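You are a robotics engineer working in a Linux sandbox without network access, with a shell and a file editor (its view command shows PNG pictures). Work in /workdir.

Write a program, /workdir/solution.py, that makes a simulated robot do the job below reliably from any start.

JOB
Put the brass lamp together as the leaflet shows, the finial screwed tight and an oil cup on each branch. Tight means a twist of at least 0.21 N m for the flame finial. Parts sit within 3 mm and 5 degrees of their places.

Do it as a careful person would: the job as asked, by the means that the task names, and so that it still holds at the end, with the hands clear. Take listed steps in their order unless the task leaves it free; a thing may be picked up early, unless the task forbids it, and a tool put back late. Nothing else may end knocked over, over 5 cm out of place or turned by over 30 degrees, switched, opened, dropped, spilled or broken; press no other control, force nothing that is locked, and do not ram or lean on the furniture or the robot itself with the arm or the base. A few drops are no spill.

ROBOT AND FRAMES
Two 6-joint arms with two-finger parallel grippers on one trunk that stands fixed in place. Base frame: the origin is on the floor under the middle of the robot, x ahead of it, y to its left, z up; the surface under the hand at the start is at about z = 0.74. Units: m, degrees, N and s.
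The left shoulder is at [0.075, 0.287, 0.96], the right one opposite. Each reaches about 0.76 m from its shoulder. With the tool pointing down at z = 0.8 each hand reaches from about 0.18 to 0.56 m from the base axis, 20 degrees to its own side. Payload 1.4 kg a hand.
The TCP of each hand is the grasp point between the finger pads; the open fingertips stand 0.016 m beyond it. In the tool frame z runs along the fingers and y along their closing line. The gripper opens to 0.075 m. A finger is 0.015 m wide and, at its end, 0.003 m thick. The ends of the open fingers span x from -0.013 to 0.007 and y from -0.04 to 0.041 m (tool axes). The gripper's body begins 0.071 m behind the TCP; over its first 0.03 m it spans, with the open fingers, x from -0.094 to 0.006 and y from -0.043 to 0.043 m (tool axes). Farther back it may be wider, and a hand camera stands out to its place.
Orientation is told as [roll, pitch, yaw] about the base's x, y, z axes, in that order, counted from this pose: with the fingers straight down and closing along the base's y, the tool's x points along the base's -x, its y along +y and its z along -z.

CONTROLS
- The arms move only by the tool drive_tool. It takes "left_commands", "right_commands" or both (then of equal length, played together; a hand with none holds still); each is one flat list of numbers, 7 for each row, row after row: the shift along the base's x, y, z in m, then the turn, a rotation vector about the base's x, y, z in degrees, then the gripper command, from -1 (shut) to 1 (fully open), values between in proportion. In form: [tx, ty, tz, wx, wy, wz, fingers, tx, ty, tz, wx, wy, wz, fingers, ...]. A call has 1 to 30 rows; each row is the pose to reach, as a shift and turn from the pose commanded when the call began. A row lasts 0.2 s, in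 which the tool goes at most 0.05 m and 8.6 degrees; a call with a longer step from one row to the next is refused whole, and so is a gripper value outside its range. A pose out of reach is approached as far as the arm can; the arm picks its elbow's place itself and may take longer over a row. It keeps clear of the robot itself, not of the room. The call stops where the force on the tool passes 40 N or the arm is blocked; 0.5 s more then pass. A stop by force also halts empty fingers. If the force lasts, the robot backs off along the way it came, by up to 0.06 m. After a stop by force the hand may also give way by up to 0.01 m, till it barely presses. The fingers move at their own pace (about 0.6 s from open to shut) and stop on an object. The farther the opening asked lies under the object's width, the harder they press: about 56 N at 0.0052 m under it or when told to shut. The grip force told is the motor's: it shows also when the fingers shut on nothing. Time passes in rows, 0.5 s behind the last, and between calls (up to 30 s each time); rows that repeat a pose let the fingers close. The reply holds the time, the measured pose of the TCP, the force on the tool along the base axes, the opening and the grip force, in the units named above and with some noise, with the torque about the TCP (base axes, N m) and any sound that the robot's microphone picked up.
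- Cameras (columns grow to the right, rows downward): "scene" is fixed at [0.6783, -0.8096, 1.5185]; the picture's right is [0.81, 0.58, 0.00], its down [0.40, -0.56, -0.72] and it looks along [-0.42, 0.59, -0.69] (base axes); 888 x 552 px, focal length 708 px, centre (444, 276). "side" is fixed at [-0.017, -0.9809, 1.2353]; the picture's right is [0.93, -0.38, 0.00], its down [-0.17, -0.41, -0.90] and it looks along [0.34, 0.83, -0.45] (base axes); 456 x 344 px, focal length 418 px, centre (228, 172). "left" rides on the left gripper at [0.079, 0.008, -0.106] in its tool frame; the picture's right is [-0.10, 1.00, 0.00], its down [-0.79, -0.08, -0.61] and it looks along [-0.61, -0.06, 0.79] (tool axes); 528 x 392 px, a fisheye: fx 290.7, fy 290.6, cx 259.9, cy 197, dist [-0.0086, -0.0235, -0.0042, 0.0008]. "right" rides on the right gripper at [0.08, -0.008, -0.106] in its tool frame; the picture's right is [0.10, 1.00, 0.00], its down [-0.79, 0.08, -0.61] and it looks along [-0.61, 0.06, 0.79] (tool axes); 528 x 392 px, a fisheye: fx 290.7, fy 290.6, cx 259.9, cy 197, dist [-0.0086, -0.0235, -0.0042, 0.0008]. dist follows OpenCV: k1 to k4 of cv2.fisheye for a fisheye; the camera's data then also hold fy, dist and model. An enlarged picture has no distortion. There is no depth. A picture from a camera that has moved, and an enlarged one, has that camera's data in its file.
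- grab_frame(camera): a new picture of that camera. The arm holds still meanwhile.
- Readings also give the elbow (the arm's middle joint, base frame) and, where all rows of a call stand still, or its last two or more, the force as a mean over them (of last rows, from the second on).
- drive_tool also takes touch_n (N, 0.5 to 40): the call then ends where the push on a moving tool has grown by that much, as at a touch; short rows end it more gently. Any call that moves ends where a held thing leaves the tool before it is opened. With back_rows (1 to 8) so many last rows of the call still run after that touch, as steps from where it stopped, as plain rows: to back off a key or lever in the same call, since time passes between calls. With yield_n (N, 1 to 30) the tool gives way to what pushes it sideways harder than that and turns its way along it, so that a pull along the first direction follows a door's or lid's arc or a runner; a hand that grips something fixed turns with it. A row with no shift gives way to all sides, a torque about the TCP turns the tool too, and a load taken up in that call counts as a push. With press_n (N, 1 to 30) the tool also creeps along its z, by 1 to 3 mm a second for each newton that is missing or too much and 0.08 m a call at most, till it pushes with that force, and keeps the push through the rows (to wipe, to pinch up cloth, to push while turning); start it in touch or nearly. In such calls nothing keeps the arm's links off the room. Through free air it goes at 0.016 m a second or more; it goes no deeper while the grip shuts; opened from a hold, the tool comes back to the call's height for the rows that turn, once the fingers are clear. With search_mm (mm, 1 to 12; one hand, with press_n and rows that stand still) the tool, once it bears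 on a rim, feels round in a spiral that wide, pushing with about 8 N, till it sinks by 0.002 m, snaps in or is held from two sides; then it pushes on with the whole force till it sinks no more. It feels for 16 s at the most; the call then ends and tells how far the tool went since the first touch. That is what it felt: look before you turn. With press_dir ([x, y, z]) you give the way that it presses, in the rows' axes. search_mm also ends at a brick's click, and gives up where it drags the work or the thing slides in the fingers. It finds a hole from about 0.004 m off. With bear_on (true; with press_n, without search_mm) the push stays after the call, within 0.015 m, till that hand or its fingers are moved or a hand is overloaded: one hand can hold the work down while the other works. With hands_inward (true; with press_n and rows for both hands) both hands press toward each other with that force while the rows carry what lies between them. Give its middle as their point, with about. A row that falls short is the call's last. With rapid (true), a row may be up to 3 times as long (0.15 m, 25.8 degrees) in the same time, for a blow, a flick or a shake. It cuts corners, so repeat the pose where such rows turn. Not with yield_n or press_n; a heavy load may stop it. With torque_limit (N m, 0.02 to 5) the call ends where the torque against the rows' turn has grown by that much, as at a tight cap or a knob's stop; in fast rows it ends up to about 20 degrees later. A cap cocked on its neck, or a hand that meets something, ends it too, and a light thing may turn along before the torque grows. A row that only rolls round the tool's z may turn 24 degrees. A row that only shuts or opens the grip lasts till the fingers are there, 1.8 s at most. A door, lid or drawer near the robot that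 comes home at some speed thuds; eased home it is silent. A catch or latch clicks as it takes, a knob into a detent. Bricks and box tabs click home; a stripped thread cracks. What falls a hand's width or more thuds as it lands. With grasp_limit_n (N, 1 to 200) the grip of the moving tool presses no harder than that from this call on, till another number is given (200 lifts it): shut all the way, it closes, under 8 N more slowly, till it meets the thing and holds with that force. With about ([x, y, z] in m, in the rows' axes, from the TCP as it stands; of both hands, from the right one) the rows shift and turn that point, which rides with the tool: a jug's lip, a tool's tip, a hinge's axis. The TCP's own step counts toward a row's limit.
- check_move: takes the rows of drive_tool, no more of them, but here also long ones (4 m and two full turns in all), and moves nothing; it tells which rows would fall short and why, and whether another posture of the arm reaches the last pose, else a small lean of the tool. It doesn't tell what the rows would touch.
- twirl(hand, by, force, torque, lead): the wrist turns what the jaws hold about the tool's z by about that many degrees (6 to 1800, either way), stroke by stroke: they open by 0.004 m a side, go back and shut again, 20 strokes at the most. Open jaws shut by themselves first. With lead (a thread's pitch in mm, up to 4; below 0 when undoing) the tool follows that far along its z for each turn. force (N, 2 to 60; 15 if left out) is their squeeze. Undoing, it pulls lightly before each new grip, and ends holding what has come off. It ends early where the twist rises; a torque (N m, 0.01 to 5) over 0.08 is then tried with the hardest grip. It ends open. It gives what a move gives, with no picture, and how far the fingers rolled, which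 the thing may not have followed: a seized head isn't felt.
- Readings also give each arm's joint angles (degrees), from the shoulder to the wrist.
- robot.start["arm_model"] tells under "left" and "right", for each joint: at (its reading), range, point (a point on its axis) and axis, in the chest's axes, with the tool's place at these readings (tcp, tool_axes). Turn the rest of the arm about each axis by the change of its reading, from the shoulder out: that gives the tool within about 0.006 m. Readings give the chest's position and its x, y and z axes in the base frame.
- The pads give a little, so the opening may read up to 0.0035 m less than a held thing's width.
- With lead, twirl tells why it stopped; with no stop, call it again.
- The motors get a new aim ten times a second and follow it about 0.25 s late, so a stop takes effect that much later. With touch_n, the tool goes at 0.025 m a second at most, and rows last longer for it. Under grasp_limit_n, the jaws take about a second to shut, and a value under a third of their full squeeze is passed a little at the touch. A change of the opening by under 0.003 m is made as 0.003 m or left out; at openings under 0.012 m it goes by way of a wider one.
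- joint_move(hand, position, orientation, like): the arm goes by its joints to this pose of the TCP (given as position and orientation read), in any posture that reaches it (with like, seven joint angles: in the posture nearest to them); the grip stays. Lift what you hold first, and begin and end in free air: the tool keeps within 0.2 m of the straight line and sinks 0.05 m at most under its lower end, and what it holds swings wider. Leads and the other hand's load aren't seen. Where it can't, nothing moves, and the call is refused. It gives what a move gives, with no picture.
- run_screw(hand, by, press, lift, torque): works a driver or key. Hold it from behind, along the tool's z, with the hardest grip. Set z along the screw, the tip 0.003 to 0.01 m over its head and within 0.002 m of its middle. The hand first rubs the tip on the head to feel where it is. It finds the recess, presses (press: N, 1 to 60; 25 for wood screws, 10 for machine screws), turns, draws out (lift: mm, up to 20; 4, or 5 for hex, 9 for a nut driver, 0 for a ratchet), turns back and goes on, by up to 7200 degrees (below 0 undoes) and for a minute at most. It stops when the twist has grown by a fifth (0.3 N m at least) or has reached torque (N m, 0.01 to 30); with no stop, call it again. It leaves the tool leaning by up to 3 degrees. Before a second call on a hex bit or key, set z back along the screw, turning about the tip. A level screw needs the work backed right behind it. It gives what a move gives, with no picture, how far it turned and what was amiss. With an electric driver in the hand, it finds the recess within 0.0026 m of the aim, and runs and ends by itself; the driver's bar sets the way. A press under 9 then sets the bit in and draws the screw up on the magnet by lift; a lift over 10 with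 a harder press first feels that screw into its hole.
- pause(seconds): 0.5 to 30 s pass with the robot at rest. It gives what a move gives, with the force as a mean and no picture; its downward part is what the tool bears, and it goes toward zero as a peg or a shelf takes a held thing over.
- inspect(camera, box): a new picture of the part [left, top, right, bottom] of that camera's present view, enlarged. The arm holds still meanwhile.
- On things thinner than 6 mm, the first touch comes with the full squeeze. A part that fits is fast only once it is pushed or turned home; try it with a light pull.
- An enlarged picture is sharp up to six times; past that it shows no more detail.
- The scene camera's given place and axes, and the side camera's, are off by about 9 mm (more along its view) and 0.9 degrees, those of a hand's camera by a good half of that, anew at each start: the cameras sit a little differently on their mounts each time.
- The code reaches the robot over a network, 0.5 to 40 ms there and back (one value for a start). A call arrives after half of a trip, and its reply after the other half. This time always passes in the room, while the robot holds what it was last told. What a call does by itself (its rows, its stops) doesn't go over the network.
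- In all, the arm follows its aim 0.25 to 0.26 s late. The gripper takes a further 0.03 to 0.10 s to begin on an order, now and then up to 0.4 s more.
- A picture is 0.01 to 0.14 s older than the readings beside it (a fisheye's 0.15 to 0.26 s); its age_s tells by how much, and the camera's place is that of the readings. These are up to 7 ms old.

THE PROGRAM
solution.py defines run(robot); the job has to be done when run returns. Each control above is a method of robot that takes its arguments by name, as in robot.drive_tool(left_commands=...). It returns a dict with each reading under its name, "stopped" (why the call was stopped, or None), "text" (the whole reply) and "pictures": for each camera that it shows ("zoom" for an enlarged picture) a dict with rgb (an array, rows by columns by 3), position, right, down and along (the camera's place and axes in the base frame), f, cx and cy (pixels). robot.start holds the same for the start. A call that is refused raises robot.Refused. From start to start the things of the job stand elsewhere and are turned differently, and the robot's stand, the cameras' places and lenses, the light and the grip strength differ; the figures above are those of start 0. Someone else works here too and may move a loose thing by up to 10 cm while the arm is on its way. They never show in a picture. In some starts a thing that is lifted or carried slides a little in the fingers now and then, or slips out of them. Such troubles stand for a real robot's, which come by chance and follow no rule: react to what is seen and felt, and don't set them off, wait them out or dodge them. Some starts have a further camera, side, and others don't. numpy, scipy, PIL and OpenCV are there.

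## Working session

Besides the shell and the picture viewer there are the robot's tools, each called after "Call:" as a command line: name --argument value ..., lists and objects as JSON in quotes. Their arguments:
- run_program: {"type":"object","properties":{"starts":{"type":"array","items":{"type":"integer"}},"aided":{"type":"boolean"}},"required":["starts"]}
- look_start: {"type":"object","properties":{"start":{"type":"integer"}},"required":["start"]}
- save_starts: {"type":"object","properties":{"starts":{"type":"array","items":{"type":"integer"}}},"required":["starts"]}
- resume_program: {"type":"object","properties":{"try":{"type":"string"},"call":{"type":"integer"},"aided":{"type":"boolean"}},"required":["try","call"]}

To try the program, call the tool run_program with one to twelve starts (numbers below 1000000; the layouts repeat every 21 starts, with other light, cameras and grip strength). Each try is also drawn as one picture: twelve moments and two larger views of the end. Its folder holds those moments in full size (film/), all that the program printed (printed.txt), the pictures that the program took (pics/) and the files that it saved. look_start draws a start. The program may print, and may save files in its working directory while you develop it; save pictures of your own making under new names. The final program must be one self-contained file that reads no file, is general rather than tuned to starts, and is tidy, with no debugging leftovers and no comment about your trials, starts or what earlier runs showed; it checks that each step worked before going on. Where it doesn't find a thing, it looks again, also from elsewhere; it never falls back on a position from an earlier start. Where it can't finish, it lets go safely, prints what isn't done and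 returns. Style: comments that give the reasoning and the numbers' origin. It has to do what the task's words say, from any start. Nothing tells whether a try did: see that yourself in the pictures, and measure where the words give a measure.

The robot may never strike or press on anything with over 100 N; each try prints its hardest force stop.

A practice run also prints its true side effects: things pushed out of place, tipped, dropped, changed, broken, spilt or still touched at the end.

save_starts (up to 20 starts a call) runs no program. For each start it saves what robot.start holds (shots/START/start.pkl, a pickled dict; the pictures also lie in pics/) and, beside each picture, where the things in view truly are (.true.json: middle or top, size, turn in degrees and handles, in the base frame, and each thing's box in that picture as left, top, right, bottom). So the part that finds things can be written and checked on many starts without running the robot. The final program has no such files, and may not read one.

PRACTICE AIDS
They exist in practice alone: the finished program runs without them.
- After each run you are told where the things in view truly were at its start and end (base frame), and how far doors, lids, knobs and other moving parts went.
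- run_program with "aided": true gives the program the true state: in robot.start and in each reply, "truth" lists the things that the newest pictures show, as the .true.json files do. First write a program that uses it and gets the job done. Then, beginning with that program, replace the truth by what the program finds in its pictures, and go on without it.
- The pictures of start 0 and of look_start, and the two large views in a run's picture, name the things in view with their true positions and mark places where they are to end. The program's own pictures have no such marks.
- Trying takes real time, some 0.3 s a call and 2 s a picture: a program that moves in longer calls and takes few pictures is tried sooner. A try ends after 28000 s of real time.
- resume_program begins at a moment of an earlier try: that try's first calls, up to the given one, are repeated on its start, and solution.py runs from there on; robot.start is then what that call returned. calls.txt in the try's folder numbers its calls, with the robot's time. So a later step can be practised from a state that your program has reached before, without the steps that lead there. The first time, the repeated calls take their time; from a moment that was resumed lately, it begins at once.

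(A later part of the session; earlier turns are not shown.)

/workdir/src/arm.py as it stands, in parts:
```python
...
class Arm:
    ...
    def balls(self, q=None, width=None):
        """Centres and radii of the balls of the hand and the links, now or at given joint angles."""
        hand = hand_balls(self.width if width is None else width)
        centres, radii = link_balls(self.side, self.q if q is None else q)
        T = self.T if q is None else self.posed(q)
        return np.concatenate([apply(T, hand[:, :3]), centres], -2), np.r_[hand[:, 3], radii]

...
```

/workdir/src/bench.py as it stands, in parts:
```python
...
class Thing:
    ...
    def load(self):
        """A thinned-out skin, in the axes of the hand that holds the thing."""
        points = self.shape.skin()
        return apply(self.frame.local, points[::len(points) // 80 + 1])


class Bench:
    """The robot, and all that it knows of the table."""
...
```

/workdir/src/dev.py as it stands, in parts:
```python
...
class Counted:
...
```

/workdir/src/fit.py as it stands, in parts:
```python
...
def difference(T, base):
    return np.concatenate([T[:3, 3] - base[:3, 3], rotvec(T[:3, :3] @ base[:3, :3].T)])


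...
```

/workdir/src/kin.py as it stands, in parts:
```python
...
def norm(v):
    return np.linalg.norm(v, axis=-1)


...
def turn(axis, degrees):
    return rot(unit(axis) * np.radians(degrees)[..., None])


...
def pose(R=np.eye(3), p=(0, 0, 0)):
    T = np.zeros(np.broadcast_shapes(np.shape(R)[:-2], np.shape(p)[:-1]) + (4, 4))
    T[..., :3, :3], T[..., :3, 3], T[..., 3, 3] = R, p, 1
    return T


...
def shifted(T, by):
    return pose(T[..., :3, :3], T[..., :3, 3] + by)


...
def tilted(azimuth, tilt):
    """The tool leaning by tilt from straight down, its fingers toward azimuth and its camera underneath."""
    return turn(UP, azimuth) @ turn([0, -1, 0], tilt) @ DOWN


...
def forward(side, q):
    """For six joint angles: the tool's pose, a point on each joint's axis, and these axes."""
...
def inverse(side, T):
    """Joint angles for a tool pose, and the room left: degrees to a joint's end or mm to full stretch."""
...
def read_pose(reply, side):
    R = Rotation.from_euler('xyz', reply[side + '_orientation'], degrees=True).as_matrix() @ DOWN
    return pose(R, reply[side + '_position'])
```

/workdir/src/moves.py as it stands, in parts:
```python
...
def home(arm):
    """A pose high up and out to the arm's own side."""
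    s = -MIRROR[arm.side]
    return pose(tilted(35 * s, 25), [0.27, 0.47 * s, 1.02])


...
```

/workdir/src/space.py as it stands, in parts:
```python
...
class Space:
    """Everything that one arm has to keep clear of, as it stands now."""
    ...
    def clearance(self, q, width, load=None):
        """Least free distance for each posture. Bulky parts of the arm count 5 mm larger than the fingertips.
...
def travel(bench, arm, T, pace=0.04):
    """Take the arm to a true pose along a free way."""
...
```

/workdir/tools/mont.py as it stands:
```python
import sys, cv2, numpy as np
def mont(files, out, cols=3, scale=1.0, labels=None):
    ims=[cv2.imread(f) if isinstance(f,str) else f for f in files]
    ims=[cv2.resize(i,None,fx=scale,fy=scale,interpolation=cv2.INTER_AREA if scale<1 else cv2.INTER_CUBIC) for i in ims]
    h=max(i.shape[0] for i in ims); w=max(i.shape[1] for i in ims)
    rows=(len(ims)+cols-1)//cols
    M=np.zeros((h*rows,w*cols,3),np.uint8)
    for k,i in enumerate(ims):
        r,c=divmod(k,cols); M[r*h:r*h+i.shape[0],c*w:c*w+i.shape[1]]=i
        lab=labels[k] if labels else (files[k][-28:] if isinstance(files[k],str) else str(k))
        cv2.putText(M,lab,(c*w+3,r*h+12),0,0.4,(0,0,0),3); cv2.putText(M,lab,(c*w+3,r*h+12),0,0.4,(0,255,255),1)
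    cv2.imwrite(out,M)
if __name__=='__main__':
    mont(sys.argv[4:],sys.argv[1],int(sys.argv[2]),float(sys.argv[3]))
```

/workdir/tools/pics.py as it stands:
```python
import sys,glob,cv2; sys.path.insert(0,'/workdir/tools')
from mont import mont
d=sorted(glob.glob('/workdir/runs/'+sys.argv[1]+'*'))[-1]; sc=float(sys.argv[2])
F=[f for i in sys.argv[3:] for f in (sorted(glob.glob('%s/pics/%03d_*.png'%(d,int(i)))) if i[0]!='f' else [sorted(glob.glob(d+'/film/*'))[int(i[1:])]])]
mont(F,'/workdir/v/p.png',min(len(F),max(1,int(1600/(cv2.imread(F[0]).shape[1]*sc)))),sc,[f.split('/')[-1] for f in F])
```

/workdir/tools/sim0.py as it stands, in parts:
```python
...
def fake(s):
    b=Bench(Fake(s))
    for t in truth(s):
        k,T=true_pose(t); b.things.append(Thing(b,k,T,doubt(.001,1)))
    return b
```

View /workdir/start0/pics/000_scene.png

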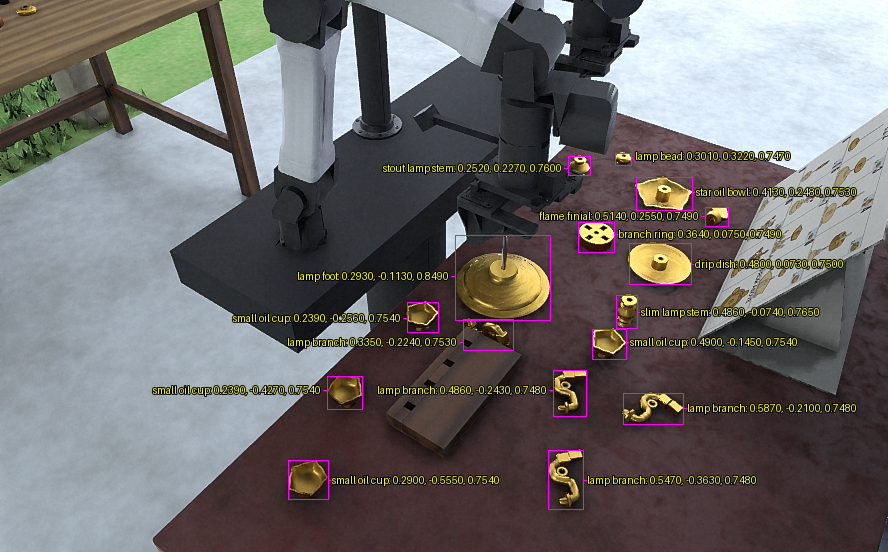

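```bash
cd /workdir; ls runs runs/010_start5 runs/010_start5/film; cat runs/010_start5/log.txt | cut -c1-190 | head -150; cat tools/parfit.py
```

```text
runs:
003_start15
004_start0
004_start15
004_start4
004_start7
005_start4
005_start7
006_start16
006_start3
006_start7
007_start3
008_start3
008_start9
009_start5
010_start5

runs/010_start5:
calls.txt
dump
film
film.png
fits
log.txt
pics
printed.txt
solution.py

runs/010_start5/film:
00_0s.png
01_11s.png
02_32s.png
03_43s.png
04_54s.png
05_72s.png
06_84s.png
07_101s.png
08_119s.png
09_125s.png
10_143s.png
11_148s.png
   5    fit#1 left jaws q 0.97 sur 7 share 0.48 [11.1  3.4 -2.9] 
   5    fit#2 left jaws q 1.00 sur 4 share 0.48 [ 0.7  0.6 -0.6] 
   8    fit#3 left jaws q 0.98 sur 2 share 0.47 [ 0.8  0.5 -0.7] 
   8    fit#4 left jaws q 1.00 sur 1 share 0.43 [ 0.3  0.2 -0.2] 
   8 calib True [  9.7   2.9 -10.1  -2.4   5.5  -4.5]
  11    fit#5 right jaws q 0.94 sur 3 share 0.45 [ 6.6 -2.4  1.4] 
  11    fit#6 right jaws q 0.98 sur 2 share 0.50 [0.1 0.1 0.1] 
  14    fit#7 right jaws q 1.00 sur 1 share 0.48 [ 0.6 -0.4 -0.5] 
  14    fit#8 right jaws q 0.92 sur 0 share 0.45 [ 0.2 -0.1 -0.1] 
  14 calib True [ 7.1 -2.1 -2.7 -2.3  2.8  2.5]
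  15    fit#9 left bowl q 1.00 sur 5 share 1.00 [-9.4 13.3  7.3] 
  15    fit#10 left dish q 1.00 sur 2 share 1.00 [ 3.5  1.8 -1.9] 
  15    fit#11 left finial q 0.90 sur 4 share 1.00 [-1.  -0.4 -0.9] 
  16    fit#12 right branch q 0.96 sur 1 share 1.00 [-12.8   7.1 -15.1] 
  16    fit#13 right branch q 0.92 sur 2 share 1.00 [3.6 2.1 4.5] 
  17    fit#14 scene foot q 0.98 sur 1 share 0.45 [-26.7   8.6   0.9] 
  17    fit#15 scene branch q 0.92 sur 1 share 1.00 [ 1.8  3.2 -1.1] 
  17    fit#16 scene branch q 0.94 sur 1 share 1.00 [ 1.4  1.  -0.8] 
  17    fit#17 scene branch q 0.97 sur 0 share 1.00 [ 0.4  0.1 -0.4] 
  17    fit#18 scene finial q 0.83 sur 1 share 1.00 [ 0.2  0.  -0.3] 
  18    fit#19 side foot q 0.88 sur 1 share 1.00 [-0.1  4.9 -3.5] 
  18    fit#20 side bowl q 0.91 sur 1 share 1.00 [ 2.1  1.9 -2.3] 
  18    fit#21 side dish q 0.97 sur 0 share 1.00 [-0.4 -0.4  0.1] 
  18    fit#22 side branch q 0.92 sur 2 share 1.00 [-2.9 -3.5  0.2] 
  18    fit#23 side branch q 0.93 sur 2 share 1.00 [-2.4 -2.2  1. ] 
  18    fit#24 side branch q 0.91 sur 2 share 1.00 [ 0.5  2.2 -0.6] 
  18    fit#25 side branch q 0.88 sur 1 share 1.00 [ 0.3  0.2 -0. ] 
  18    fit#26 side finial q 0.95 sur 2 share 0.72 [-0.1  0.6 -0.9] 
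  18    fit#27 side ring q 0.72 sur 2 share 1.00 [-0.6 -1.3 -0.4] 
  18 err [-0.1  0.7  0.2 -0.3  0.3 -0.2 -1.8 -0.7  3.6  2.5  1.  -2.4  0.2  0.1 -0.2 -0.  -0.   0. ]
  18 err [-0.3 -0.4 -0.3 -0.1  0.1 -0.1  0.2 -1.9 -1.1 -1.1 -2.8 -0.7 -0.1 -0.1  0.1 -0.  -0.   0. ]
  18 PLAN dish 0.5 left 711 2 50.03
  21    fit#28 left dish q 0.72 sur 7 share 1.00 [-2.5 -5.3 -4.6] 
  23    fit#29 left dish q 0.79 sur 8 share 1.00 [-1.5 -2.1 -0.8] 
  25 before close [ 0.1  0.1  1.  -2.6 -3.6  0.9] [-1.1 -0.   2. ]
  26 closed 24.1 24.0
  28    fit#30 left dish q 0.89 sur 1 share 0.92 [ 0.2 -0.6  1.2] 
  28 in hand 24.1 [ 1.2 -0.3  0.1  0.3  0.6 -0.1]
  28 watch 60 5 0.22 1.51
  31    fit#31 right tip q 0.92 sur 5 share 1.00 [ 6.9 -4.5 -3. ] 
  31    fit#32 right dish q 0.60 sur 1 share 0.87 [-0.7  0.3 -1.7] REJECTED
  31    fit#33 right again q 0.53 sur 0 share 0.88 [-0.6  2.9 -2. ] REJECTED
  32    fit#34 left tip q 0.81 sur 6 share 1.00 [-4.3 -1.4 -3.5] 
  32    fit#35 left dish q 0.84 sur 1 share 0.92 [ 0.5 -0.  -0.5] 
  32 off [-1.5  1.1 17.7  1.3  1.7 -0.5] sd [16.7  9.2  7.4  4.2  4.4 21.7]
  39    fit#36 right tip q 0.87 sur 1 share 1.00 [-1.   0.7 -0. ] 
  39    fit#37 right dish q 0.43 sur 7 share 0.90 [ 2.1  0.2 -2.5] REJECTED
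  39    fit#38 right again q 0.74 sur 1 share 0.90 [-2.   3.1 -4. ] 
  40    fit#39 left tip q 0.90 sur 1 share 1.00 [ 1.7  1.7 -2. ] 
  40    fit#40 left dish q 0.85 sur 4 share 0.93 [ 1.2 -1.3  2.2] 
  40 off [-2.3 -0.5  7.7  0.2  0.2 -0.2] sd [18.4  9.7  6.2  4.3  4.6 34.1]
  47    fit#41 right tip q 0.88 sur 2 share 1.00 [ 1.4 -2.1 -0.6] 
  47    fit#42 right dish q 0.72 sur 4 share 0.85 [-0.2  0.2  1. ] 
  48    fit#43 left tip q 0.93 sur 0 share 1.00 [-0.1 -0.1 -0.1] 
  48    fit#44 left dish q 0.85 sur 0 share 0.93 [ 0.3 -0.1 -0. ] 
  48 off [-1.1 -0.2  8.1 -0.4 -0.6  0.3] sd [ 4.6  3.6  2.4  3.3  3.5 30.3]
  54 off [ 3.4 -0.8 -4.8  0.   0.3  0.1] [ 9.6 -6.7 -1. ]
  55 down [ 3.9 -0.1 -5.7 -0.   0.2  0.2] [10.1 -6.   2.1] [ 4.1 -1.4  0. ]
  56 down [ 3.8 -0.7 -5.9 -0.2 -0.   0.2] [ 9.8 -6.5  5.9] [ 3.6 -1.6  0.5]
  57 down [ 3.5 -1.2 -8.4 -0.3 -0.3  0.1] [ 9.3 -6.9  7.4] [ 3.2 -1.6 -0.8]
  58 down [  4.2  -0.6 -10.8  -0.4  -0.5   0.2] [ 9.9 -6.3  9. ] [ 0.9  0.9 -0.4]
  59 down [  4.   -1.2 -13.   -0.5  -0.7   0.2] [ 9.5 -6.9 10.8] [ 3.1 -1.4  0.4]
  59 tilt 51.14 66 -0.18 -0.18 35.18
  62 pivoted [ 1.3 -1.4 -4.1] [ 3.4 -2.6 -1.5] 24.8
  63 lower -0.09 [ 0.8 -1.9  2.3] [ 2.5 -0.1 -0.3]
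  64 lower -0.13 [ 1.4 -1.5  1.8] [1.6 0.  0.8]
  65 lower -0.18 [ 2.3 -1.5  6.3] [ 2.1 -0.8 -0.7]
  68    fit#45 left dish q 0.66 sur 19 share 0.91 [-3.2 -0.7  6. ] REJECTED
  68    fit#46 left again q 0.87 sur 6 share 0.89 [ 1.  -4.6  6.7] 
  68 seat [ 0.5 -2.   0.2 -0.1  0.1 -0.1]
  68 PLAN stout 0.42 left 2380 0 50.0
  72    fit#47 left stout q 0.92 sur 19 share 1.00 [ 1.8 10.8  2. ] 
  74    fit#48 left stout q 0.88 sur 7 share 1.00 [-2.   2.1 -0. ] 
  76 before close [ 0.7 -0.4  0.3  0.7  0.5 -3.1] [ 1.3 -0.6  1.4]
  77 closed 38.0 38.7
  79    fit#49 left stout q 0.86 sur 2 share 0.92 [0.  1.8 0.9] 
  79 in hand 38.0 [-1.7  0.1  0.8 -0.   1.9  0. ]
  79 watch 72 5 0.22 1.56
  82    fit#50 right tip q 0.89 sur 3 share 1.00 [-1.1  2.3  2.2] 
  82    fit#51 right stout q 0.77 sur 13 share 0.57 [-4.   2.5 -3.4] 
  83    fit#52 left tip q 0.80 sur 2 share 1.00 [-1.  -2.4  0.1] 
  83    fit#53 left stout q 0.73 sur 6 share 0.56 [0.1 0.1 0.9] 
  83 off [-11.1   7.6  11.4   2.    1.4   0.6] sd [ 2.8  2.9  2.4  6.1  5.6 22. ]
  90    fit#54 right tip q 0.90 sur 1 share 1.00 [-0.6  0.7 -0. ] 
  90    fit#55 right stout q 0.53 sur 1 share 0.64 [ 0.4 -0.2 -0.7] REJECTED
  90    fit#56 right again q 0.79 sur 1 share 0.62 [ 4.9 -2.5 -2. ] 
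  91    fit#57 left tip q 0.97 sur 4 share 0.89 [ 0.5  1.  -4.3] 
  91    fit#58 left stout q 0.84 sur 6 share 0.64 [ 4.4 -2.1  2.7] 
  91 off [ 5.2 -3.6 10.  -0.  -0.8  0.2] sd [19.8  9.6  5.5  6.8  6.6 36.3]
  98    fit#59 right tip q 0.91 sur 2 share 1.00 [-0.5  1.3  0.1] 
  98    fit#60 right stout q 0.84 sur 0 share 0.52 [-0.2 -0.2  0.3] 
  99    fit#61 left tip q 0.91 sur 1 share 1.00 [ 0.2 -0.  -0. ] 
  99    fit#62 left stout q 0.84 sur 1 share 0.65 [ 0.5 -0.3 -0. ] 
  99 off [-0.7  0.3  3.8 -0.3 -0.6  0.5] sd [ 2.1  2.1  2.   4.7  4.5 34.8]
 102 off [-0.2  0.   3.4 -0.  -0.  -0.2] [-3.4  0.8 -6.1]
 103 down [-0.3  0.  -0.3 -0.  -0.  -0.1] [-3.6  0.8 -5.7] [ 0.5  0.2 -0.6]
 104 down [ 0.   0.2 -2.9  0.   0.1 -0.1] [-3.3  0.9 -4.2] [ 0.2 -0.6 -1.4]
 105 down [-0.3 -0.3 -6.4 -0.   0.  -0.2] [-3.7  0.4 -3.7] [-0.3 -0.3 -0.5]
 106 down [  0.2  -0.1 -10.7  -0.    0.   -0.1] [-3.3  0.6 -3.9] [ 0.4 -0.7 -1. ]
 107 down [  0.4  -0.2 -14.4  -0.1   0.1  -0.1] [-3.2  0.5 -3.5] [ 0.6 -1.2 -0.3]
 107 tilt 51.29 51.29 -0.1 -0.16 64.13
 108 lower -0.05 [ 0.2 -1.1  2. ] [ 0.9 -0.7 -0.3]
 109 lower -0.08 [ 0.3 -1.7  1.2] [ 1.4 -0.3  0.8]
 110 lower -0.1 [ 1.1 -1.4  4. ] [ 2.4 -1.5  0.4]
 113    fit#63 left stout q 0.61 sur 23 share 0.88 [-0.2 -4.3  4.5] REJECTED
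 113    fit#64 left again q 0.86 sur 4 share 0.85 [-0.1 -5.1  4.9] 
 113 seat [-0.1 -2.1  0.1 -0.1  0.  -0.1]
 113 PLAN ring 1.14 left 1661 4 40.03
 116 astray left None [ 33.5  -4.7   9.9 -36.1  32.2 -95.8] [ 2.3 -2.1  0.7] [ 53.   15.9 130.1   6.8 121.5  45.9]
 116 TROUBLE the left arm was stopped or fell short
 118 PLAN ring 1.13 left 1661 4 40.0
 120 astray left None [29.6 37.9 15.2 28.5 61.4 62.8] [-0.8  0.3  1.4] [ 50.   13.5 131.2  15.6 125.1  51.8]
 120 TROUBLE the left arm was stopped or fell short
 122 PLAN ring 1.13 left 1661 4 40.0
 124 astray left None [30.7 31.  17.8 22.7 50.4 58.9] [0.8 0.5 0.8] [ 50.9  13.9 130.2  15.9 125.6  52.4]
 124 TROUBLE the left arm was stopped or fell short
 126 watch 72 20 0.22 1.29
from dbg import *
import models, dims
def flat(d): return np.array([v for t in d for v in t],float)
def unflat(d,x):
    it=iter(x); return [tuple(round(float(next(it)),3) for _ in t) for t in d]
def save_dims(D):
    with open('/workdir/src/dims.py','w') as f:
        f.write('DIMS = {\n'+''.join(" %r: %s,\n"%(k,[tuple(round(v,2) for v in t) for t in d]) for k,d in D.items())+'}\n')
def parfit(S,traces,fixed,reaches,sig=1.0,names=None):
    """traces: list of (key, trace, mirror)"""
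    D=dict(dims.DIMS); names=names or sorted({k for k,*_ in traces}); x0={k:flat(D[k]) for k in names}; x={k:x0[k].copy() for k in names}
    n0=6*len(S.frames); off={}; n=n0
    for k in names: off[k]=n; n+=len(x[k])
    idx={f:6*i for i,f in enumerate(S.frames)}
    for reach in reaches:
        sh={k:models.build(k,unflat(D[k],x[k])) for k in names}; dP={}
        for k in names:
            dP[k]=np.stack([(models.build(k,unflat(D[k],x[k]+0.01*np.eye(len(x[k]))[j])).pts-sh[k].pts)/0.01 for j in range(len(x[k]))],-1)
        A=np.eye(n)*1e-3; b=np.zeros(n)
        for frame,to,T,W in S.ties:
            if not frame.free: continue
            i=idx[frame]; cols=list(range(i,i+6)); J=W
            if to is not None:
                T=to.T@T
                if to.free: J=np.hstack([W,-W@lever(T[:3,3]-to.T[:3,3])]); cols+=list(range(idx[to],idx[to]+6))
            A[np.ix_(cols,cols)]+=J.T@J; b[cols]-=J.T@(W@difference(frame.T,T))
        for k in names:
            w=np.full(len(x[k]),1/sig**2); 
            for j in fixed.get(k,[]): w[j]=1e6
            s=slice(off[k],off[k]+len(w)); A[s,s]+=np.diag(w); b[s]-=w*(x[k]-x0[k])
        for k,tr,mir in traces:
            if k in names: tr.shape=tr.thing.what=models.flipped(sh[k]) if mir else sh[k]
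            if not tr.draw(): continue
            r=max(reach*tr.scale,3); tr.probe(r); world,g,gap,w=tr.match(0.35*r)
            Js=[];cols=[]
            for f,sg in ((tr.thing.frame,1),(tr.camera.frame,-1)):
                if f.free: Js.append(sg*np.hstack([g,np.cross(world-f.T[:3,3],g)])); cols+=list(range(idx[f],idx[f]+6))
            if k in names:
                a,bb,t=tr.ends; dX=dP[k][a]*(1-t[:,None,None])+dP[k][bb]*t[:,None,None]
                if mir: dX=dX*np.array([1,-1,1])[:,None]
                Js.append(np.einsum('ni,nij->nj',g@tr.thing.T[:3,:3],dX)); cols+=list(range(off[k],off[k]+len(x[k])))
            J=np.hstack(Js); A[np.ix_(cols,cols)]+=J.T@(J*w[:,None]); b[cols]+=J.T@(w*gap)
        dx=np.linalg.solve(A,b)
        for f in S.frames: f.T=nudged(f.T,dx[idx[f]:idx[f]+6])
        for k in names: x[k]+=dx[off[k]:off[k]+len(x[k])]
    for k in names: D[k]=unflat(D[k],x[k])
    return D
```

```bash
cd /workdir; tail -30 runs/010_start5/calls.txt | cut -c1-260; python tools/pics.py 010 0.6 f8 f9 f10 f11
```

```text
98 98.9 s inspect
99 99.0 s inspect
100 100.0 s drive_tool
101 100.7 s drive_tool
102 101.4 s drive_tool
103 102.5 s drive_tool
104 103.6 s drive_tool
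105 104.7 s drive_tool
106 105.8 s drive_tool
107 106.9 s drive_tool
108 108.0 s drive_tool
109 109.1 s drive_tool
110 110.2 s drive_tool
111 111.1 s drive_tool
112 112.2 s drive_tool
113 112.2 s inspect
114 118.6 s drive_tool
115 119.5 s drive_tool
116 121.1 s drive_tool
117 125.1 s drive_tool
118 125.1 s grab_frame
119 126.7 s drive_tool
120 130.3 s drive_tool
121 134.1 s drive_tool
122 134.1 s grab_frame
123 135.7 s drive_tool
124 139.5 s drive_tool
125 143.3 s drive_tool
126 143.3 s grab_frame
127 147.6 s drive_tool
```

View /workdir/v/p.png

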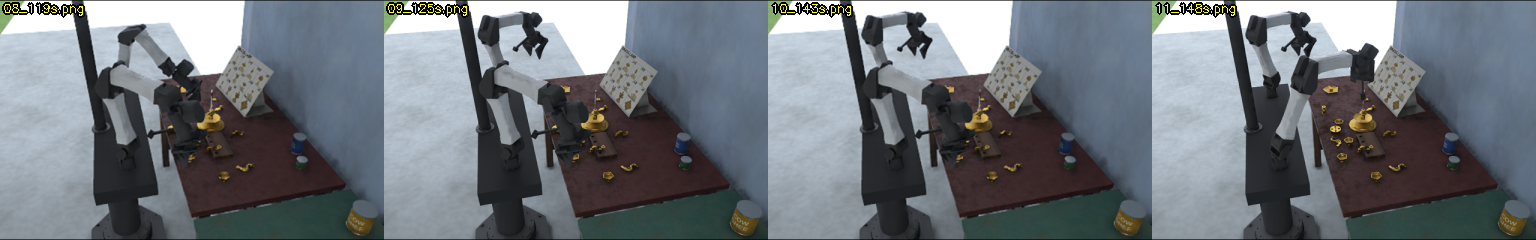

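```bash
cd /workdir; cat > solution.py <<'EOF'
import sys; sys.path.insert(0,'/workdir/src')
from exp import *
import pickle
def run(robot):
    b=Bench(Counted(robot)); b.clutter=np.array([[5.,5,5]])
    for a in b.arms: travel(b,a,home(a))
    a=b.arms[0]; rng=np.random.default_rng(0); out=[]
    while len(out)<420:
        T=pose(tilted(rng.uniform(-180,180),rng.uniform(0,100))@turn(UP,rng.uniform(-120,120)),[rng.uniform(.18,.45),rng.uniform(-.2,.55),rng.uniform(.76,1.05)])
        q,room=inverse('left',T)
        if room<3: continue
        c=Space(b,a).clearance(q,.075)
        if c<-0.03: continue
        rows=[]
        P=forward('left',a.q+np.linspace(0,1,13)[1:,None]*(q-a.q))[0]
        for X in P:
            d=difference(X,a.command); rows+=[*d[:3],*np.degrees(d[3:]),1]
        try: r=robot.check_move(left_commands=[float(x) for x in rows])
        except robot.Refused as e: log('refused',str(e)[:200]); continue
        out.append((T,q,c,r['text']))
        if len(out)<3: log({k:v for k,v in r.items() if k!='pictures'})
    pickle.dump((out,a.q,b.arms[1].q),open('chk.pkl','wb'))
EOF
```

```text
(no output)
```

Call:
run_program --starts '[5]'

```text
start 5: the program ran to its end; ended at 7 s after 422 calls; force stops 0; side effects: none; picture: runs/011_start5/film.png
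truly, at the start (base frame, m): lamp foot middle [0.528, 0.065, 0.849], turned -97.0 degrees; drip dish middle [0.485, 0.224, 0.75], turned -100.0 degrees; stout lamp stem middle [0.345, 0.487, 0.76], turned 14.0 degrees; branch ring middle [0.317, 0.06, 0.749], turned -8.0 degrees; slim lamp stem middle [0.341, 0.228, 0.765], turned -113.0 degrees; star oil bowl middle [0.437, 0.486, 0.753], turned -176.0 degrees; lamp bead middle [0.624, 0.316, 0.747], turned -127.0 degrees; lamp branch middle [0.588, -0.31, 0.748], turned 19.0 degrees; small oil cup middle [0.463, -0.362, 0.754], turned -148.0 degrees; lamp branch middle [0.47, -0.176, 0.767], turned -10.0 degrees; small oil cup middle [0.399, 0.091, 0.754], turned 98.0 degrees; lamp branch middle [0.635, -0.07, 0.753], turned 11.0 degrees; small oil cup middle [0.348, -0.201, 0.754], turned -109.0 degrees; lamp branch middle [0.345, -0.056, 0.748], turned 129.0 degrees; small oil cup middle [0.41, -0.084, 0.754], turned 33.0 degrees; flame finial middle [0.615, 0.206, 0.749], turned -76.0 degrees
truly, at the end (base frame, m): lamp foot middle [0.528, 0.065, 0.849], turned -97.0 degrees; drip dish middle [0.485, 0.224, 0.75], turned -100.0 degrees; stout lamp stem middle [0.345, 0.487, 0.76], turned 14.0 degrees; branch ring middle [0.317, 0.06, 0.749], turned -8.0 degrees; slim lamp stem middle [0.341, 0.228, 0.765], turned -113.0 degrees; star oil bowl middle [0.437, 0.486, 0.753], turned -176.0 degrees; lamp bead middle [0.624, 0.316, 0.747], turned -127.0 degrees; lamp branch middle [0.588, -0.31, 0.748], turned 19.0 degrees; small oil cup middle [0.463, -0.362, 0.754], turned -148.0 degrees; lamp branch middle [0.47, -0.176, 0.767], turned -10.0 degrees; small oil cup middle [0.399, 0.091, 0.754], turned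 98.0 degrees; lamp branch middle [0.635, -0.07, 0.753], turned 11.0 degrees; small oil cup middle [0.348, -0.201, 0.754], turned -109.0 degrees; lamp branch middle [0.345, -0.056, 0.748], turned 129.0 degrees; small oil cup middle [0.41, -0.084, 0.754], turned 33.0 degrees; flame finial middle [0.615, 0.206, 0.749], turned -76.0 degrees
```

```bash
cd /workdir; cat runs/011_start5/log.txt | cut -c1-700| head; cat > /tmp/a.py <<'EOF'
import pickle,re,collections,numpy as np
np.set_printoptions(precision=1,suppress=True,linewidth=170)
out,q0,q1=pickle.load(open('/workdir/runs/011_start5/chk.pkl','rb'))
c=collections.Counter(re.sub(r'[-\d.]+','#',t)[:260] for T,q,cl,t in out)
for k,v in c.most_common(14): print(v,k)
EOF
python /tmp/a.py
```

```text
   2 {'stopped': None, 'text': 'every row is in reach', 'every row is in reach': ''}
   2 {'stopped': None, 'text': 'every row is in reach', 'every row is in reach': ''}
387 every row is in reach
9 left hand would fall short: row # (row #: the arm would meet the robot's body; short by # m and # degrees; no clear posture reaches the last pose from here; it does with the tool turned by [#, #, #] degrees about the base axes)
7 left hand would fall short: row # (row #: joint # at its end (# is at the shoulder); short by # m and # degrees; another posture of the arm reaches the last pose)
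5 left hand would fall short: row # (row #: the arm would meet the robot's body; short by # m and # degrees; no clear posture reaches the last pose from here)
3 left hand would fall short: row #, # (row #: the arm would meet the robot's body; short by # m and # degrees; no clear posture reaches the last pose from here; it does with the tool turned by [#, #, #] degrees about the base axes)
3 left hand would fall short: row #, # (row #: joint # at its end (# is at the shoulder); short by # m and # degrees; another posture of the arm reaches the last pose)
2 left hand would fall short: row #, # (row #: the arm would meet the robot's body; short by # m and # degrees; no clear posture reaches the last pose from here)
2 left hand would fall short: row #, #, #, #, # (row #: the arm would meet the robot's body; short by # m and # degrees; no clear posture reaches the last pose from here; it does with the tool turned by [#, #, #] degrees about the base axes)
1 left hand would fall short: row #, # (row #: joint #, # at its end (# is at the shoulder); short by # m and # degrees; another posture of the arm reaches the last pose)
1 left hand would fall short: row #, #, # (row #: the arm would meet the robot's body; short by # m and # degrees; no clear posture reaches the last pose from here; it does with the tool turned by [#, #, #] degrees about the base axes)
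```

```bash
cd /workdir; cat > /tmp/a.py <<'EOF'
import pickle,re,collections,sys
sys.path[:0]=['/workdir/src','/workdir/tools']
from sim0 import *
out,q0,q1=pickle.load(open('/workdir/runs/011_start5/chk.pkl','rb'))
b=fake(5); a=b.arms[0]
rows=[]
for T,q,cl,t in out:
    c,r=a.balls(q,.075); c=c[:-3]; r=r[:-3]
    outside=np.maximum(np.maximum(TRUNK[0]-c,c-TRUNK[1]),0); g=norm(outside)-r; i=g.argmin()
    pole=norm(c[:,:2])-r; j=pole.argmin()
    cc,rr=a.balls(q,.075); up=(norm(cc[:-8,None]-cc[None,-3:])-rr[:-8,None]-rr[-3:]).min()
    bad='body' in t
    if bad or 'joint' in t or g[i]<0.015: print('BAD ' if bad else 'JNT ' if 'joint' in t else 'ok  ',q.round(),'trunk %.0f'%(g[i]*1e3),i-len(TIPS),(c[i]*1e3).round(),'pole %.0f'%(pole[j]*1e3),'upper %.0f'%(up*1e3),re.findall(r'row (\d+):',t)[:1],re.findall(r'joint ([\d, ]+) at',t))
EOF
python /tmp/a.py | sort | cut -c1-150
```

```text
BAD  [  5.   4. 161.  15.  90. -65.] trunk 22 -6 [157. 309. 815.] pole 254 upper 45 ['11'] []
BAD  [ -18.   -4.  153.   34.   90. -103.] trunk 34 -6 [169. 390. 859.] pole 249 upper 71 ['12'] []
BAD  [ 18.  33. 144.  21. 168.  35.] trunk 14 25 [159. 304. 821.] pole 270 upper 101 ['11'] []
BAD  [ 20. -17. 157.  43.  90. -74.] trunk 1 -1 [135. 232. 878.] pole 252 upper 57 ['11'] []
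BAD  [ 23. -54. 153.  57. 121.   6.] trunk 40 -12 [164. 275. 929.] pole 248 upper -9 ['8'] []
BAD  [ 24.  18. 133.  50.  73. -37.] trunk 27 -75 [154. 197. 817.] pole 242 upper 86 ['12'] []
BAD  [ 30.  23. 171. -53. 119. -28.] trunk 13 28 [167. 239. 950.] pole 234 upper 15 ['12'] []
BAD  [ 43.  18. 134.  50.  78. -74.] trunk 6 -1 [140. 142. 876.] pole 185 upper 124 ['12'] []
BAD  [ 44. -48. 156.  55. 120.  35.] trunk 17 25 [ 47. 258. 937.] pole 211 upper 41 ['8'] []
BAD  [ 52.  23. 124.  60.  93. -76.] trunk 14 -1 [148. 136. 880.] pole 179 upper 137 ['12'] []
BAD  [ 56.  13. 172. -46.  94.  -5.] trunk -14 25 [131. 221. 790.] pole 168 upper 13 ['11'] []
BAD  [ 58.  27. 149. -44.  74. -11.] trunk 23 28 [176. 115. 955.] pole 156 upper 85 ['12'] []
BAD  [ 58.  28. 141.   7. 151.  18.] trunk 10 25 [155. 194. 821.] pole 159 upper 110 ['11'] []
BAD  [ 62.  35. 105.  38. 120.  94.] trunk 20 25 [165. -86. 843.] pole 143 upper 163 ['12'] []
BAD  [ 64.  31. 144. -67.  63. -11.] trunk 7 -3 [142. -85. 894.] pole 133 upper 101 ['12'] []
BAD  [ 65.  46. 100.  60. 151.  85.] trunk 27 25 [172.  26. 790.] pole 128 upper 167 ['12'] []
BAD  [-12. -30. 141.  67.  30. -29.] trunk 79 25 [ 92. 293. 999.] pole 223 upper -3 ['10'] []
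BAD  [-14.  -5. 156.  29.  83. -94.] trunk 40 -6 [175. 361. 847.] pole 247 upper 63 ['12'] []
BAD  [-31.   3. 158.  10.  75.   6.] trunk -18 25 [127. 309. 872.] pole 273 upper 55 ['12'] []
BAD  [-34.  38. 122.  77.  91. 100.] trunk 27 -76 [162. 392. 900.] pole 349 upper 89 ['12'] []
BAD  [-77. -33. 148.  33.  63.  11.] trunk 52 25 [119. 362. 972.] pole 124 upper 57 ['12'] []
BAD  [72. 57. 56. 70. 92. 34.] trunk 15 -6 [ 150. -172.  874.] pole 94 upper 174 ['12'] []
JNT  [  42.   42.  130.   70.  130. -100.] trunk 37 0 [177. 246. 880.] pole 209 upper 95 ['11'] ['6']
JNT  [  47.   27.  144.  -60.   49. -111.] trunk 62 28 [222. 128. 961.] pole 194 upper 99 ['11'] ['6']
JNT  [  53.   18.  145.  -26.   88. -114.] trunk 67 28 [198. 116. 995.] pole 177 upper 96 ['12'] ['6']
JNT  [  58.   13.  125.   43.   85. -106.] trunk 22 0 [160.  78. 910.] pole 157 upper 142 ['11'] ['6']
JNT  [  62.   32.   67.   82.   89. -106.] trunk 139 -1 [ 212.  -19. 1020.] pole 143 upper 193 ['11'] ['4, 6']
JNT  [ 42.   7. 123.  -2.  27. -83.] trunk 143 -7 [ 234.  -16. 1005.] pole 213 upper 146 ['12'] ['4']
JNT  [ 60.  48.  77.  41.  54. -89.] trunk 65 -1 [ 200. -126.  890.] pole 143 upper 186 ['12'] ['4']
JNT  [ 65.  20. 107.  52.  90. -90.] trunk 30 -1 [159.  21. 921.] pole 129 upper 161 ['12'] ['6']
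JNT  [ 68.  21.  93.  56.  85. -93.] trunk 71 -7 [173. -33. 963.] pole 119 upper 173 ['12'] ['6']
JNT  [ 79. -47. 140.  46. 111. -95.] trunk 99 -1 [ 111.  148. 1009.] pole 115 upper 111 ['12'] ['6']
JNT  [ 82.  -0.  97.  59. 100. -86.] trunk 123 -71 [ 172.  -22. 1015.] pole 50 upper 170 ['12'] ['4']
ok   [ 13. -46. 156.  51.  92.  61.] trunk 13 -87 [144. 270. 910.] pole 183 upper 63 [] []
ok   [ 15. -15. 156.  23.  82.  26.] trunk -2 25 [115. 220. 918.] pole 228 upper 61 [] []
ok   [ 21.   9. 152.  16.  87. -10.] trunk -9 25 [136. 292. 876.] pole 244 upper 73 [] []
ok   [ 54.  12. 145. -24.  96.  74.] trunk 0 25 [145. -13. 896.] pole 126 upper 97 [] []
ok   [ 56.   8. 136.  -9.  79.  39.] trunk -8 25 [130.  41. 911.] pole 116 upper 120 [] []
ok   [ 63.  -7. 135.  37.  83. -79.] trunk 10 -13 [139.  86. 909.] pole 119 upper 122 [] []
ok   [ 65.   3. 130.  48. 109. -20.] trunk 13 -6 [146. 126. 909.] pole 128 upper 67 [] []
ok   [ 67.  38. 123. -30. 106. 110.] trunk 1 25 [ 146. -169.  885.] pole 122 upper 146 [] []
ok   [ 68.  47.  79.  55. 101.  85.] trunk -19 25 [ 112. -147.  901.] pole 114 upper 185 [] []
ok   [ 74.  54.  98. -31. 147. -44.] trunk 5 28 [174. -87. 929.] pole 90 upper 169 [] []
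ok   [-60.  -1. 145.  60.  62. 108.] trunk -2 1 [138. 415. 902.] pole 261 upper 82 [] []
```

```bash
cd /workdir; cat > /tmp/a.py <<'EOF'
import pickle,re,collections,sys
sys.path[:0]=['/workdir/src','/workdir/tools']
from sim0 import *
out,q0,q1=pickle.load(open('/workdir/runs/011_start5/chk.pkl','rb'))
b=fake(5); a=b.arms[0]
out=[o for o in out if 'joint' not in o[3]]
Q=np.array([o[1] for o in out]); bad=np.array(['body' in o[3] for o in out]); last=np.array([('row 12' in o[3] or ', 12' in o[3]) for o in out])
Qp=q0+np.linspace(0,1,13)[1:,None,None]*(Q-q0)
c,r=a.balls(Qp,.075)
up=(norm(c[:,:,:-8:2,None]-c[:,:,None,-3:])-r[:-8:2,None]-r[-3:]).min((0,2,3))
c=c[:,:,:-3]; r=r[:-3]
res=[]
for xm in np.arange(.12,.19,.01):
  for zm in np.arange(.84,.92,.01):
    hi=np.array([xm,.42,zm]); g=(norm(np.maximum(np.maximum(TRUNK[0]-c,c-hi),0))-r).min((0,2))
    g=np.minimum(g,up-0.01)
    th=np.sort(g[bad])[-1]; res.append(((g[~bad]<th).sum(),xm,zm,th,np.sort(g[bad])[-4:]*1e3))
for x in sorted(res,key=lambda x:x[0])[:6]: print(x)
for q in ([53,15.9,130.1,6.8,121.5,45.9],[50,13.5,131.2,15.6,125.1,51.8]):
    c,r=a.balls(np.array(q),.075); print((c[len(TIPS)+25]*1e3).round(), c[:len(TIPS)].min(0)*1e3)
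EOF
python /tmp/a.py | cut -c1-150
```

```text
(np.int64(47), np.float64(0.13), np.float64(0.92), np.float64(0.03463557650853513), array([22.4, 29.2, 32.2, 34.6]))
(np.int64(52), np.float64(0.12), np.float64(0.91), np.float64(0.04463557650853514), array([32.4, 39.2, 42.2, 44.6]))
(np.int64(54), np.float64(0.12), np.float64(0.92), np.float64(0.04463557650853514), array([32.3, 32.4, 39.2, 44.6]))
(np.int64(54), np.float64(0.14), np.float64(0.92), np.float64(0.0322082189283356), array([12.4, 19.2, 24.6, 32.2]))
(np.int64(57), np.float64(0.13), np.float64(0.91), np.float64(0.04220821892833561), array([22.4, 29.2, 34.6, 42.2]))
(np.int64(64), np.float64(0.15000000000000002), np.float64(0.92), np.float64(0.0322082189283356), array([ 9.2, 10.3, 14.6, 32.2]))
[184.  49. 855.] [289.7  -0.2 809.2]
[184.  70. 860.] [280.4  37.4 808.7]
```

```bash
cd /workdir; cat > solution.py <<'EOF'
import sys; sys.path.insert(0,'/workdir/src')
from exp import *
import pickle
def run(robot):
    side='left'; r=robot.drive_tool(left_commands=[0,0,.04,0,0,0,-1,0,0,.08,0,0,0,-1,0,0,.12,0,0,0,-1,0,0,.16,0,0,0,-1])
    # commanded pose unknown after a resume: a stop resets it, so log relative steps only
    rng=np.random.default_rng(0); out=[]; C=np.zeros(6)
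    def go(d,n=1,grip=-1):
        nonlocal C
        r=robot.drive_tool(left_commands=[float(x) for x in [*d[:3],*np.degrees(d[3:]),grip]]*n); C=C+d
        out.append((C.copy(),read_pose(r,side),np.array(r['left_joint angles']),np.array(r['left_contact_force']),n,r['t']))
    for k in range(6): go(np.zeros(6))
    for ax in range(3):
        for s in (1,-1,-1,1):
            for k in range(6): go(np.eye(6)[ax]*s*0.0015)
    for k in range(70): go(np.r_[rng.normal(0,.003,3)-C[:3]*.2,0,0,0],1+(k%3==2))
    for k in range(6): go(np.zeros(6),5)
    pickle.dump(out,open('j.pkl','wb'))
EOF
```

```text
(no output)
```

Call:
resume_program --try "runs/010_start5" --call 28

```text
start 5: the program ran to its end; ended at 143 s after 155 calls; force stops 0; side effects: lp dish is still touched; picture: runs/012_start5/film.png
truly, at the start (base frame, m): lamp foot middle [0.528, 0.065, 0.849], turned -97.0 degrees; drip dish middle [0.485, 0.224, 0.75], turned -100.0 degrees; stout lamp stem middle [0.345, 0.487, 0.76], turned 14.0 degrees; branch ring middle [0.317, 0.06, 0.749], turned -8.0 degrees; slim lamp stem middle [0.341, 0.228, 0.765], turned -113.0 degrees; star oil bowl middle [0.437, 0.486, 0.753], turned -176.0 degrees; lamp bead middle [0.624, 0.316, 0.747], turned -127.0 degrees; lamp branch middle [0.588, -0.31, 0.748], turned 19.0 degrees; small oil cup middle [0.463, -0.362, 0.754], turned -148.0 degrees; lamp branch middle [0.47, -0.176, 0.767], turned -10.0 degrees; small oil cup middle [0.399, 0.091, 0.754], turned 98.0 degrees; lamp branch middle [0.635, -0.07, 0.753], turned 11.0 degrees; small oil cup middle [0.348, -0.201, 0.754], turned -109.0 degrees; lamp branch middle [0.345, -0.056, 0.748], turned 129.0 degrees; small oil cup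 middle [0.41, -0.084, 0.754], turned 33.0 degrees; flame finial middle [0.615, 0.206, 0.749], turned -76.0 degrees
truly, at the end (base frame, m): lamp foot middle [0.528, 0.065, 0.849], turned -97.0 degrees; drip dish middle [0.469, 0.234, 0.949], turned -99.0 degrees; stout lamp stem middle [0.345, 0.487, 0.76], turned 14.0 degrees; branch ring middle [0.317, 0.06, 0.749], turned -8.0 degrees; slim lamp stem middle [0.341, 0.228, 0.765], turned -113.0 degrees; star oil bowl middle [0.437, 0.486, 0.753], turned -176.0 degrees; lamp bead middle [0.624, 0.316, 0.747], turned -127.0 degrees; lamp branch middle [0.588, -0.31, 0.748], turned 19.0 degrees; small oil cup middle [0.463, -0.362, 0.754], turned -148.0 degrees; lamp branch middle [0.47, -0.176, 0.767], turned -10.0 degrees; small oil cup middle [0.399, 0.091, 0.754], turned 98.0 degrees; lamp branch middle [0.635, -0.07, 0.753], turned 11.0 degrees; small oil cup middle [0.348, -0.201, 0.754], turned -109.0 degrees; lamp branch middle [0.345, -0.056, 0.748], turned 129.0 degrees; small oil cup middle [0.41, -0.084, 0.754], turned 33.0 degrees; flame finial middle [0.615, 0.206, 0.749], turned -76.0 degrees
```

```bash
cd /workdir; cat > /tmp/a.py <<'EOF'
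import pickle,sys
sys.path[:0]=['/workdir/src','/workdir/tools']
from sim0 import *
out=pickle.load(open('/workdir/runs/012_start5/j.pkl','rb'))
C=np.array([o[0] for o in out]); T=np.array([o[1] for o in out]); F=np.array([o[3] for o in out])
T0=shifted(T[5],[0,0,0.005])
qc=inverse('left',shifted(T0,C[:,:3]))[0]; qr=inverse('left',T)[0]
P=(T[:,:3,3]-T0[:3,3])*1e3
np.set_printoptions(precision=2)
for i in list(range(0,78))[:78:1]:
    if i<8 or i>=54 or i%2: print(i,(C[i,:3]*1e3).round(1),(P[i]-C[i,:3]*1e3).round(1),(qr[i]-qc[i]).round(2),F[i])
import matplotlib; 
EOF
python /tmp/a.py 2>&1| cut -c1-150
```

```text
0 [0. 0. 0.] [-0.1  0.  -5.1] [ 0.03  0.24  0.86 -1.03  0.09 -0.02] [ 0.1 -0.3 -2.2]
1 [0. 0. 0.] [-0.1  0.  -5.1] [-0.    0.21  0.94 -1.15 -0.   -0.  ] [ 1.   0.4 -1.7]
2 [0. 0. 0.] [-0.1  0.  -5. ] [-0.    0.2   0.92 -1.13 -0.   -0.  ] [ 1.1  0.2 -1.7]
3 [0. 0. 0.] [ 0.  0. -5.] [ 0.    0.22  0.9  -1.12  0.    0.  ] [-0.3 -0.5 -2. ]
4 [0. 0. 0.] [ 0.  0. -5.] [ 0.    0.22  0.9  -1.12  0.    0.  ] [ 1.1 -0.5 -2.3]
5 [0. 0. 0.] [ 0.  0. -5.] [ 0.    0.22  0.9  -1.12  0.    0.  ] [ 0.1 -0.3 -1.5]
6 [1.5 0.  0. ] [-0.1  0.6 -3.2] [-0.07 -0.1   0.95 -1.13  0.06  0.01] [ 0.9 -0.4 -1.8]
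7 [3. 0. 0.] [ 0.   0.6 -2. ] [-0.05 -0.16  0.75 -0.91  0.08 -0.03] [-0.8 -1.2 -1.6]
9 [6. 0. 0.] [ 1.1  0.1 -2.1] [-0.    0.04  0.59 -1.03 -0.01 -0.07] [-1.7 -0.3 -2.3]
11 [9. 0. 0.] [ 0.3  0.9 -3.7] [-0.13  0.09  0.82 -1.05 -0.05 -0.12] [ 1.7 -0.6 -1.5]
13 [6. 0. 0.] [ 3.   0.7 -4. ] [-0.07  0.67  0.2  -1.05 -0.02 -0.06] [ 0.5 -0.5 -1.2]
15 [3. 0. 0.] [ 2.5  0.4 -4.6] [-0.04  0.74  0.18 -0.9  -0.02 -0.04] [ 1.3 -0.4 -1.8]
17 [0. 0. 0.] [ 2.8 -0.2 -3.9] [ 0.07  0.73  0.07 -0.87  0.05  0.03] [ 1.2  1.6 -2. ]
19 [-3.  0.  0.] [ 1.5 -0.1 -4.6] [ 0.03  0.65  0.24 -0.7   0.01 -0.03] [ 1.8  0.  -1. ]
21 [-6.  0.  0.] [ 1.3 -0.5 -4.4] [ 0.1   0.59  0.28 -0.73  0.04  0.04] [ 2.   1.1 -2.2]
23 [-9.  0.  0.] [ 1.1 -0.3 -5.2] [ 0.09  0.65  0.34 -0.73  0.1   0.02] [ 1.7 -0.4 -1.8]
25 [-6.  0.  0.] [-1.6 -1.5 -4.9] [ 0.24 -0.03  1.13 -1.05  0.12  0.19] [-2.5 -0.8 -2.5]
27 [-3.  0.  0.] [-0.1  0.1 -3.2] [-0.01 -0.04  0.87 -1.06  0.02  0.01] [-1.  -0.4 -1.6]
29 [-0.  0.  0.] [ 0.5  0.4 -2.9] [-0.04  0.05  0.69 -0.98  0.02 -0.08] [-1.8  0.1 -2.9]
31 [-0.  3.  0.] [ 0.  -0.2 -3.2] [ 0.07 -0.11  0.97 -1.24  0.12  0.15] [-1.1 -0.7 -2.8]
33 [-0.  6.  0.] [ 0.1 -0.2 -2. ] [ 0.07 -0.14  0.74 -0.97  0.12  0.16] [-0.6 -0.9 -2. ]
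35 [-0.  9.  0.] [ 1.  -0.2 -2.2] [ 0.08 -0.08  0.79 -1.31  0.13  0.24] [-2.1 -1.6 -2.3]
37 [-0.  6.  0.] [ 0.9  1.1 -2.1] [-0.18  0.07  0.53 -0.85 -0.12 -0.21] [-1.4  0.7 -1.7]
39 [-0.  3.  0.] [ 0.5  1.4 -2.2] [-0.32  0.26  0.26 -0.36 -0.41 -0.5 ] [-0.2  0.1 -1.4]
41 [-0.  0.  0.] [ 0.9 -0.1 -2.3] [-0.13  0.33  0.26 -0.56 -0.45 -0.29] [ 0.1  0.  -1.8]
43 [-0. -3.  0.] [ 1.4 -0.5 -2.7] [-0.06  0.44  0.23 -0.69 -0.41 -0.21] [-0.4  0.6 -1.3]
45 [-0. -6.  0.] [ 1.8 -0.  -2.6] [-0.14  0.53  0.09 -0.6  -0.45 -0.29] [ 0.7 -0.2 -0.3]
47 [-0. -9.  0.] [ 1.9  0.1 -3.3] [-0.18  0.66  0.09 -0.6  -0.55 -0.4 ] [-1.1  0.8 -1.4]
49 [-0. -6.  0.] [ 2.  -0.9 -3.2] [ 0.08  0.52  0.24 -0.92 -0.16  0.09] [ 0.4  0.1 -1. ]
51 [-0. -3.  0.] [ 1.9 -0.  -3.6] [ 0.02  0.43  0.41 -1.06  0.02  0.09] [ 0.2  0.5 -2.2]
53 [-0. -0.  0.] [ 1.4  0.  -3.9] [ 0.05  0.36  0.51 -1.02  0.11  0.06] [-3.2 -1.8 -2. ]
54 [-0.  -0.   1.5] [ 0.7 -0.2 -4.7] [ 0.09  0.33  0.67 -1.04  0.17  0.15] [-0.9 -0.2 -2.4]
55 [-0. -0.  3.] [ 0.7 -0.3 -5.5] [ 0.06  0.51  0.61 -0.95  0.02 -0.01] [-2.1  0.  -2.3]
56 [-0.  -0.   4.5] [ 1.2 -0.7 -5.8] [ 0.16  0.5   0.72 -1.25  0.16  0.12] [-3.  -0.3 -2.8]
57 [-0. -0.  6.] [ 1.4 -0.2 -6. ] [ 0.08  0.56  0.69 -1.22  0.12  0.03] [ 0.4  0.  -3.3]
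58 [-0.  -0.   7.5] [ 1.5  0.  -6.3] [ 0.04  0.62  0.67 -1.21  0.08  0.04] [ 0.7 -0.7 -2.6]
59 [-0. -0.  9.] [ 1.2  0.5 -6.5] [-0.05  0.61  0.72 -1.15  0.02 -0.02] [-1.8 -0.5 -2.9]
60 [-0.  -0.   7.5] [ 1.   0.2 -5.2] [ 0.    0.62  0.34 -0.65  0.05 -0.07] [ 0.9 -0.8 -1.4]
61 [-0. -0.  6.] [ 1.1  0.1 -3.7] [ 0.01  0.47  0.24 -0.58  0.05  0.05] [-0.4  0.  -1.8]
62 [-0.  -0.   4.5] [ 1.7  0.3 -2.9] [ 0.    0.52  0.01 -0.45  0.08 -0.06] [ 0.9  0.1 -1.3]
63 [-0. -0.  3.] [ 1.9  0.4 -2.1] [-0.02  0.43  0.   -0.51  0.06  0.04] [ 1.2  0.1 -1.2]
64 [-0.  -0.   1.5] [ 2.3  0.1 -1.4] [ 0.05  0.41 -0.13 -0.47  0.12  0.02] [ 0.4 -0.3 -0.9]
65 [-0. -0.  0.] [ 1.3  0.7 -1.6] [-0.09  0.34 -0.03 -0.27 -0.03 -0.15] [ 1.  -0.1 -2.4]
66 [-0.  -0.  -1.5] [ 1.  -0.4 -2. ] [ 0.11  0.18  0.29 -0.66  0.14  0.13] [ 3.9  0.7 -1.4]
67 [-0. -0. -3.] [ 1.   0.3 -1.6] [-0.    0.19  0.17 -0.48  0.08  0.01] [ 0.6  0.2 -1.1]
68 [-0.  -0.  -4.5] [ 1.4  0.7 -0.8] [-0.07  0.12  0.14 -0.54  0.06  0.01] [-0.1  0.2  0.2]
69 [-0. -0. -6.] [1.4 0.4 0.2] [-0.01  0.03  0.02 -0.4   0.1   0.02] [-0.2  0.  -0.7]
70 [-0.  -0.  -7.5] [1.6 0.3 0.2] [ 0.01  0.07 -0.02 -0.41  0.11  0.04] [ 0.2 -0.6 -1.8]
71 [-0. -0. -9.] [ 1.2 -0.8 -0.7] [ 0.17  0.04  0.23 -0.67  0.14  0.11] [-1.3  0.4 -2.2]
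72 [-0.  -0.  -7.5] [ 1.4  0.5 -1.8] [-0.02  0.14  0.36 -0.84  0.09  0.  ] [-0.8 -0.2 -0.9]
73 [-0. -0. -6.] [ 0.9 -0.3 -3.4] [ 0.08  0.16  0.71 -1.18  0.08  0.05] [ 1.4  0.4 -2.2]
74 [-0.  -0.  -4.5] [ 0.5  0.4 -4.7] [-0.04  0.27  0.79 -1.13  0.05  0.02] [-1.6 -0.4 -2.4]
75 [-0. -0. -3.] [ 0.6 -1.  -4.8] [ 0.16  0.33  0.74 -1.14  0.05  0.02] [-1.1 -0.3 -2. ]
76 [-0.  -0.  -1.5] [ 0.7  0.2 -5.5] [ 0.01  0.44  0.71 -1.07  0.08 -0.05] [-0.2 -0.8 -1.4]
77 [-0. -0. -0.] [ 1.4  0.2 -4.4] [-0.01  0.47  0.48 -0.97  0.01 -0.06] [-0.9 -0.4 -2.4]
Traceback (most recent call last):
  File "/tmp/a.py", line 12, in <module>
    import matplotlib;
    ^^^^^^^^^^^^^^^^^
ModuleNotFoundError: No module named 'matplotlib'
```

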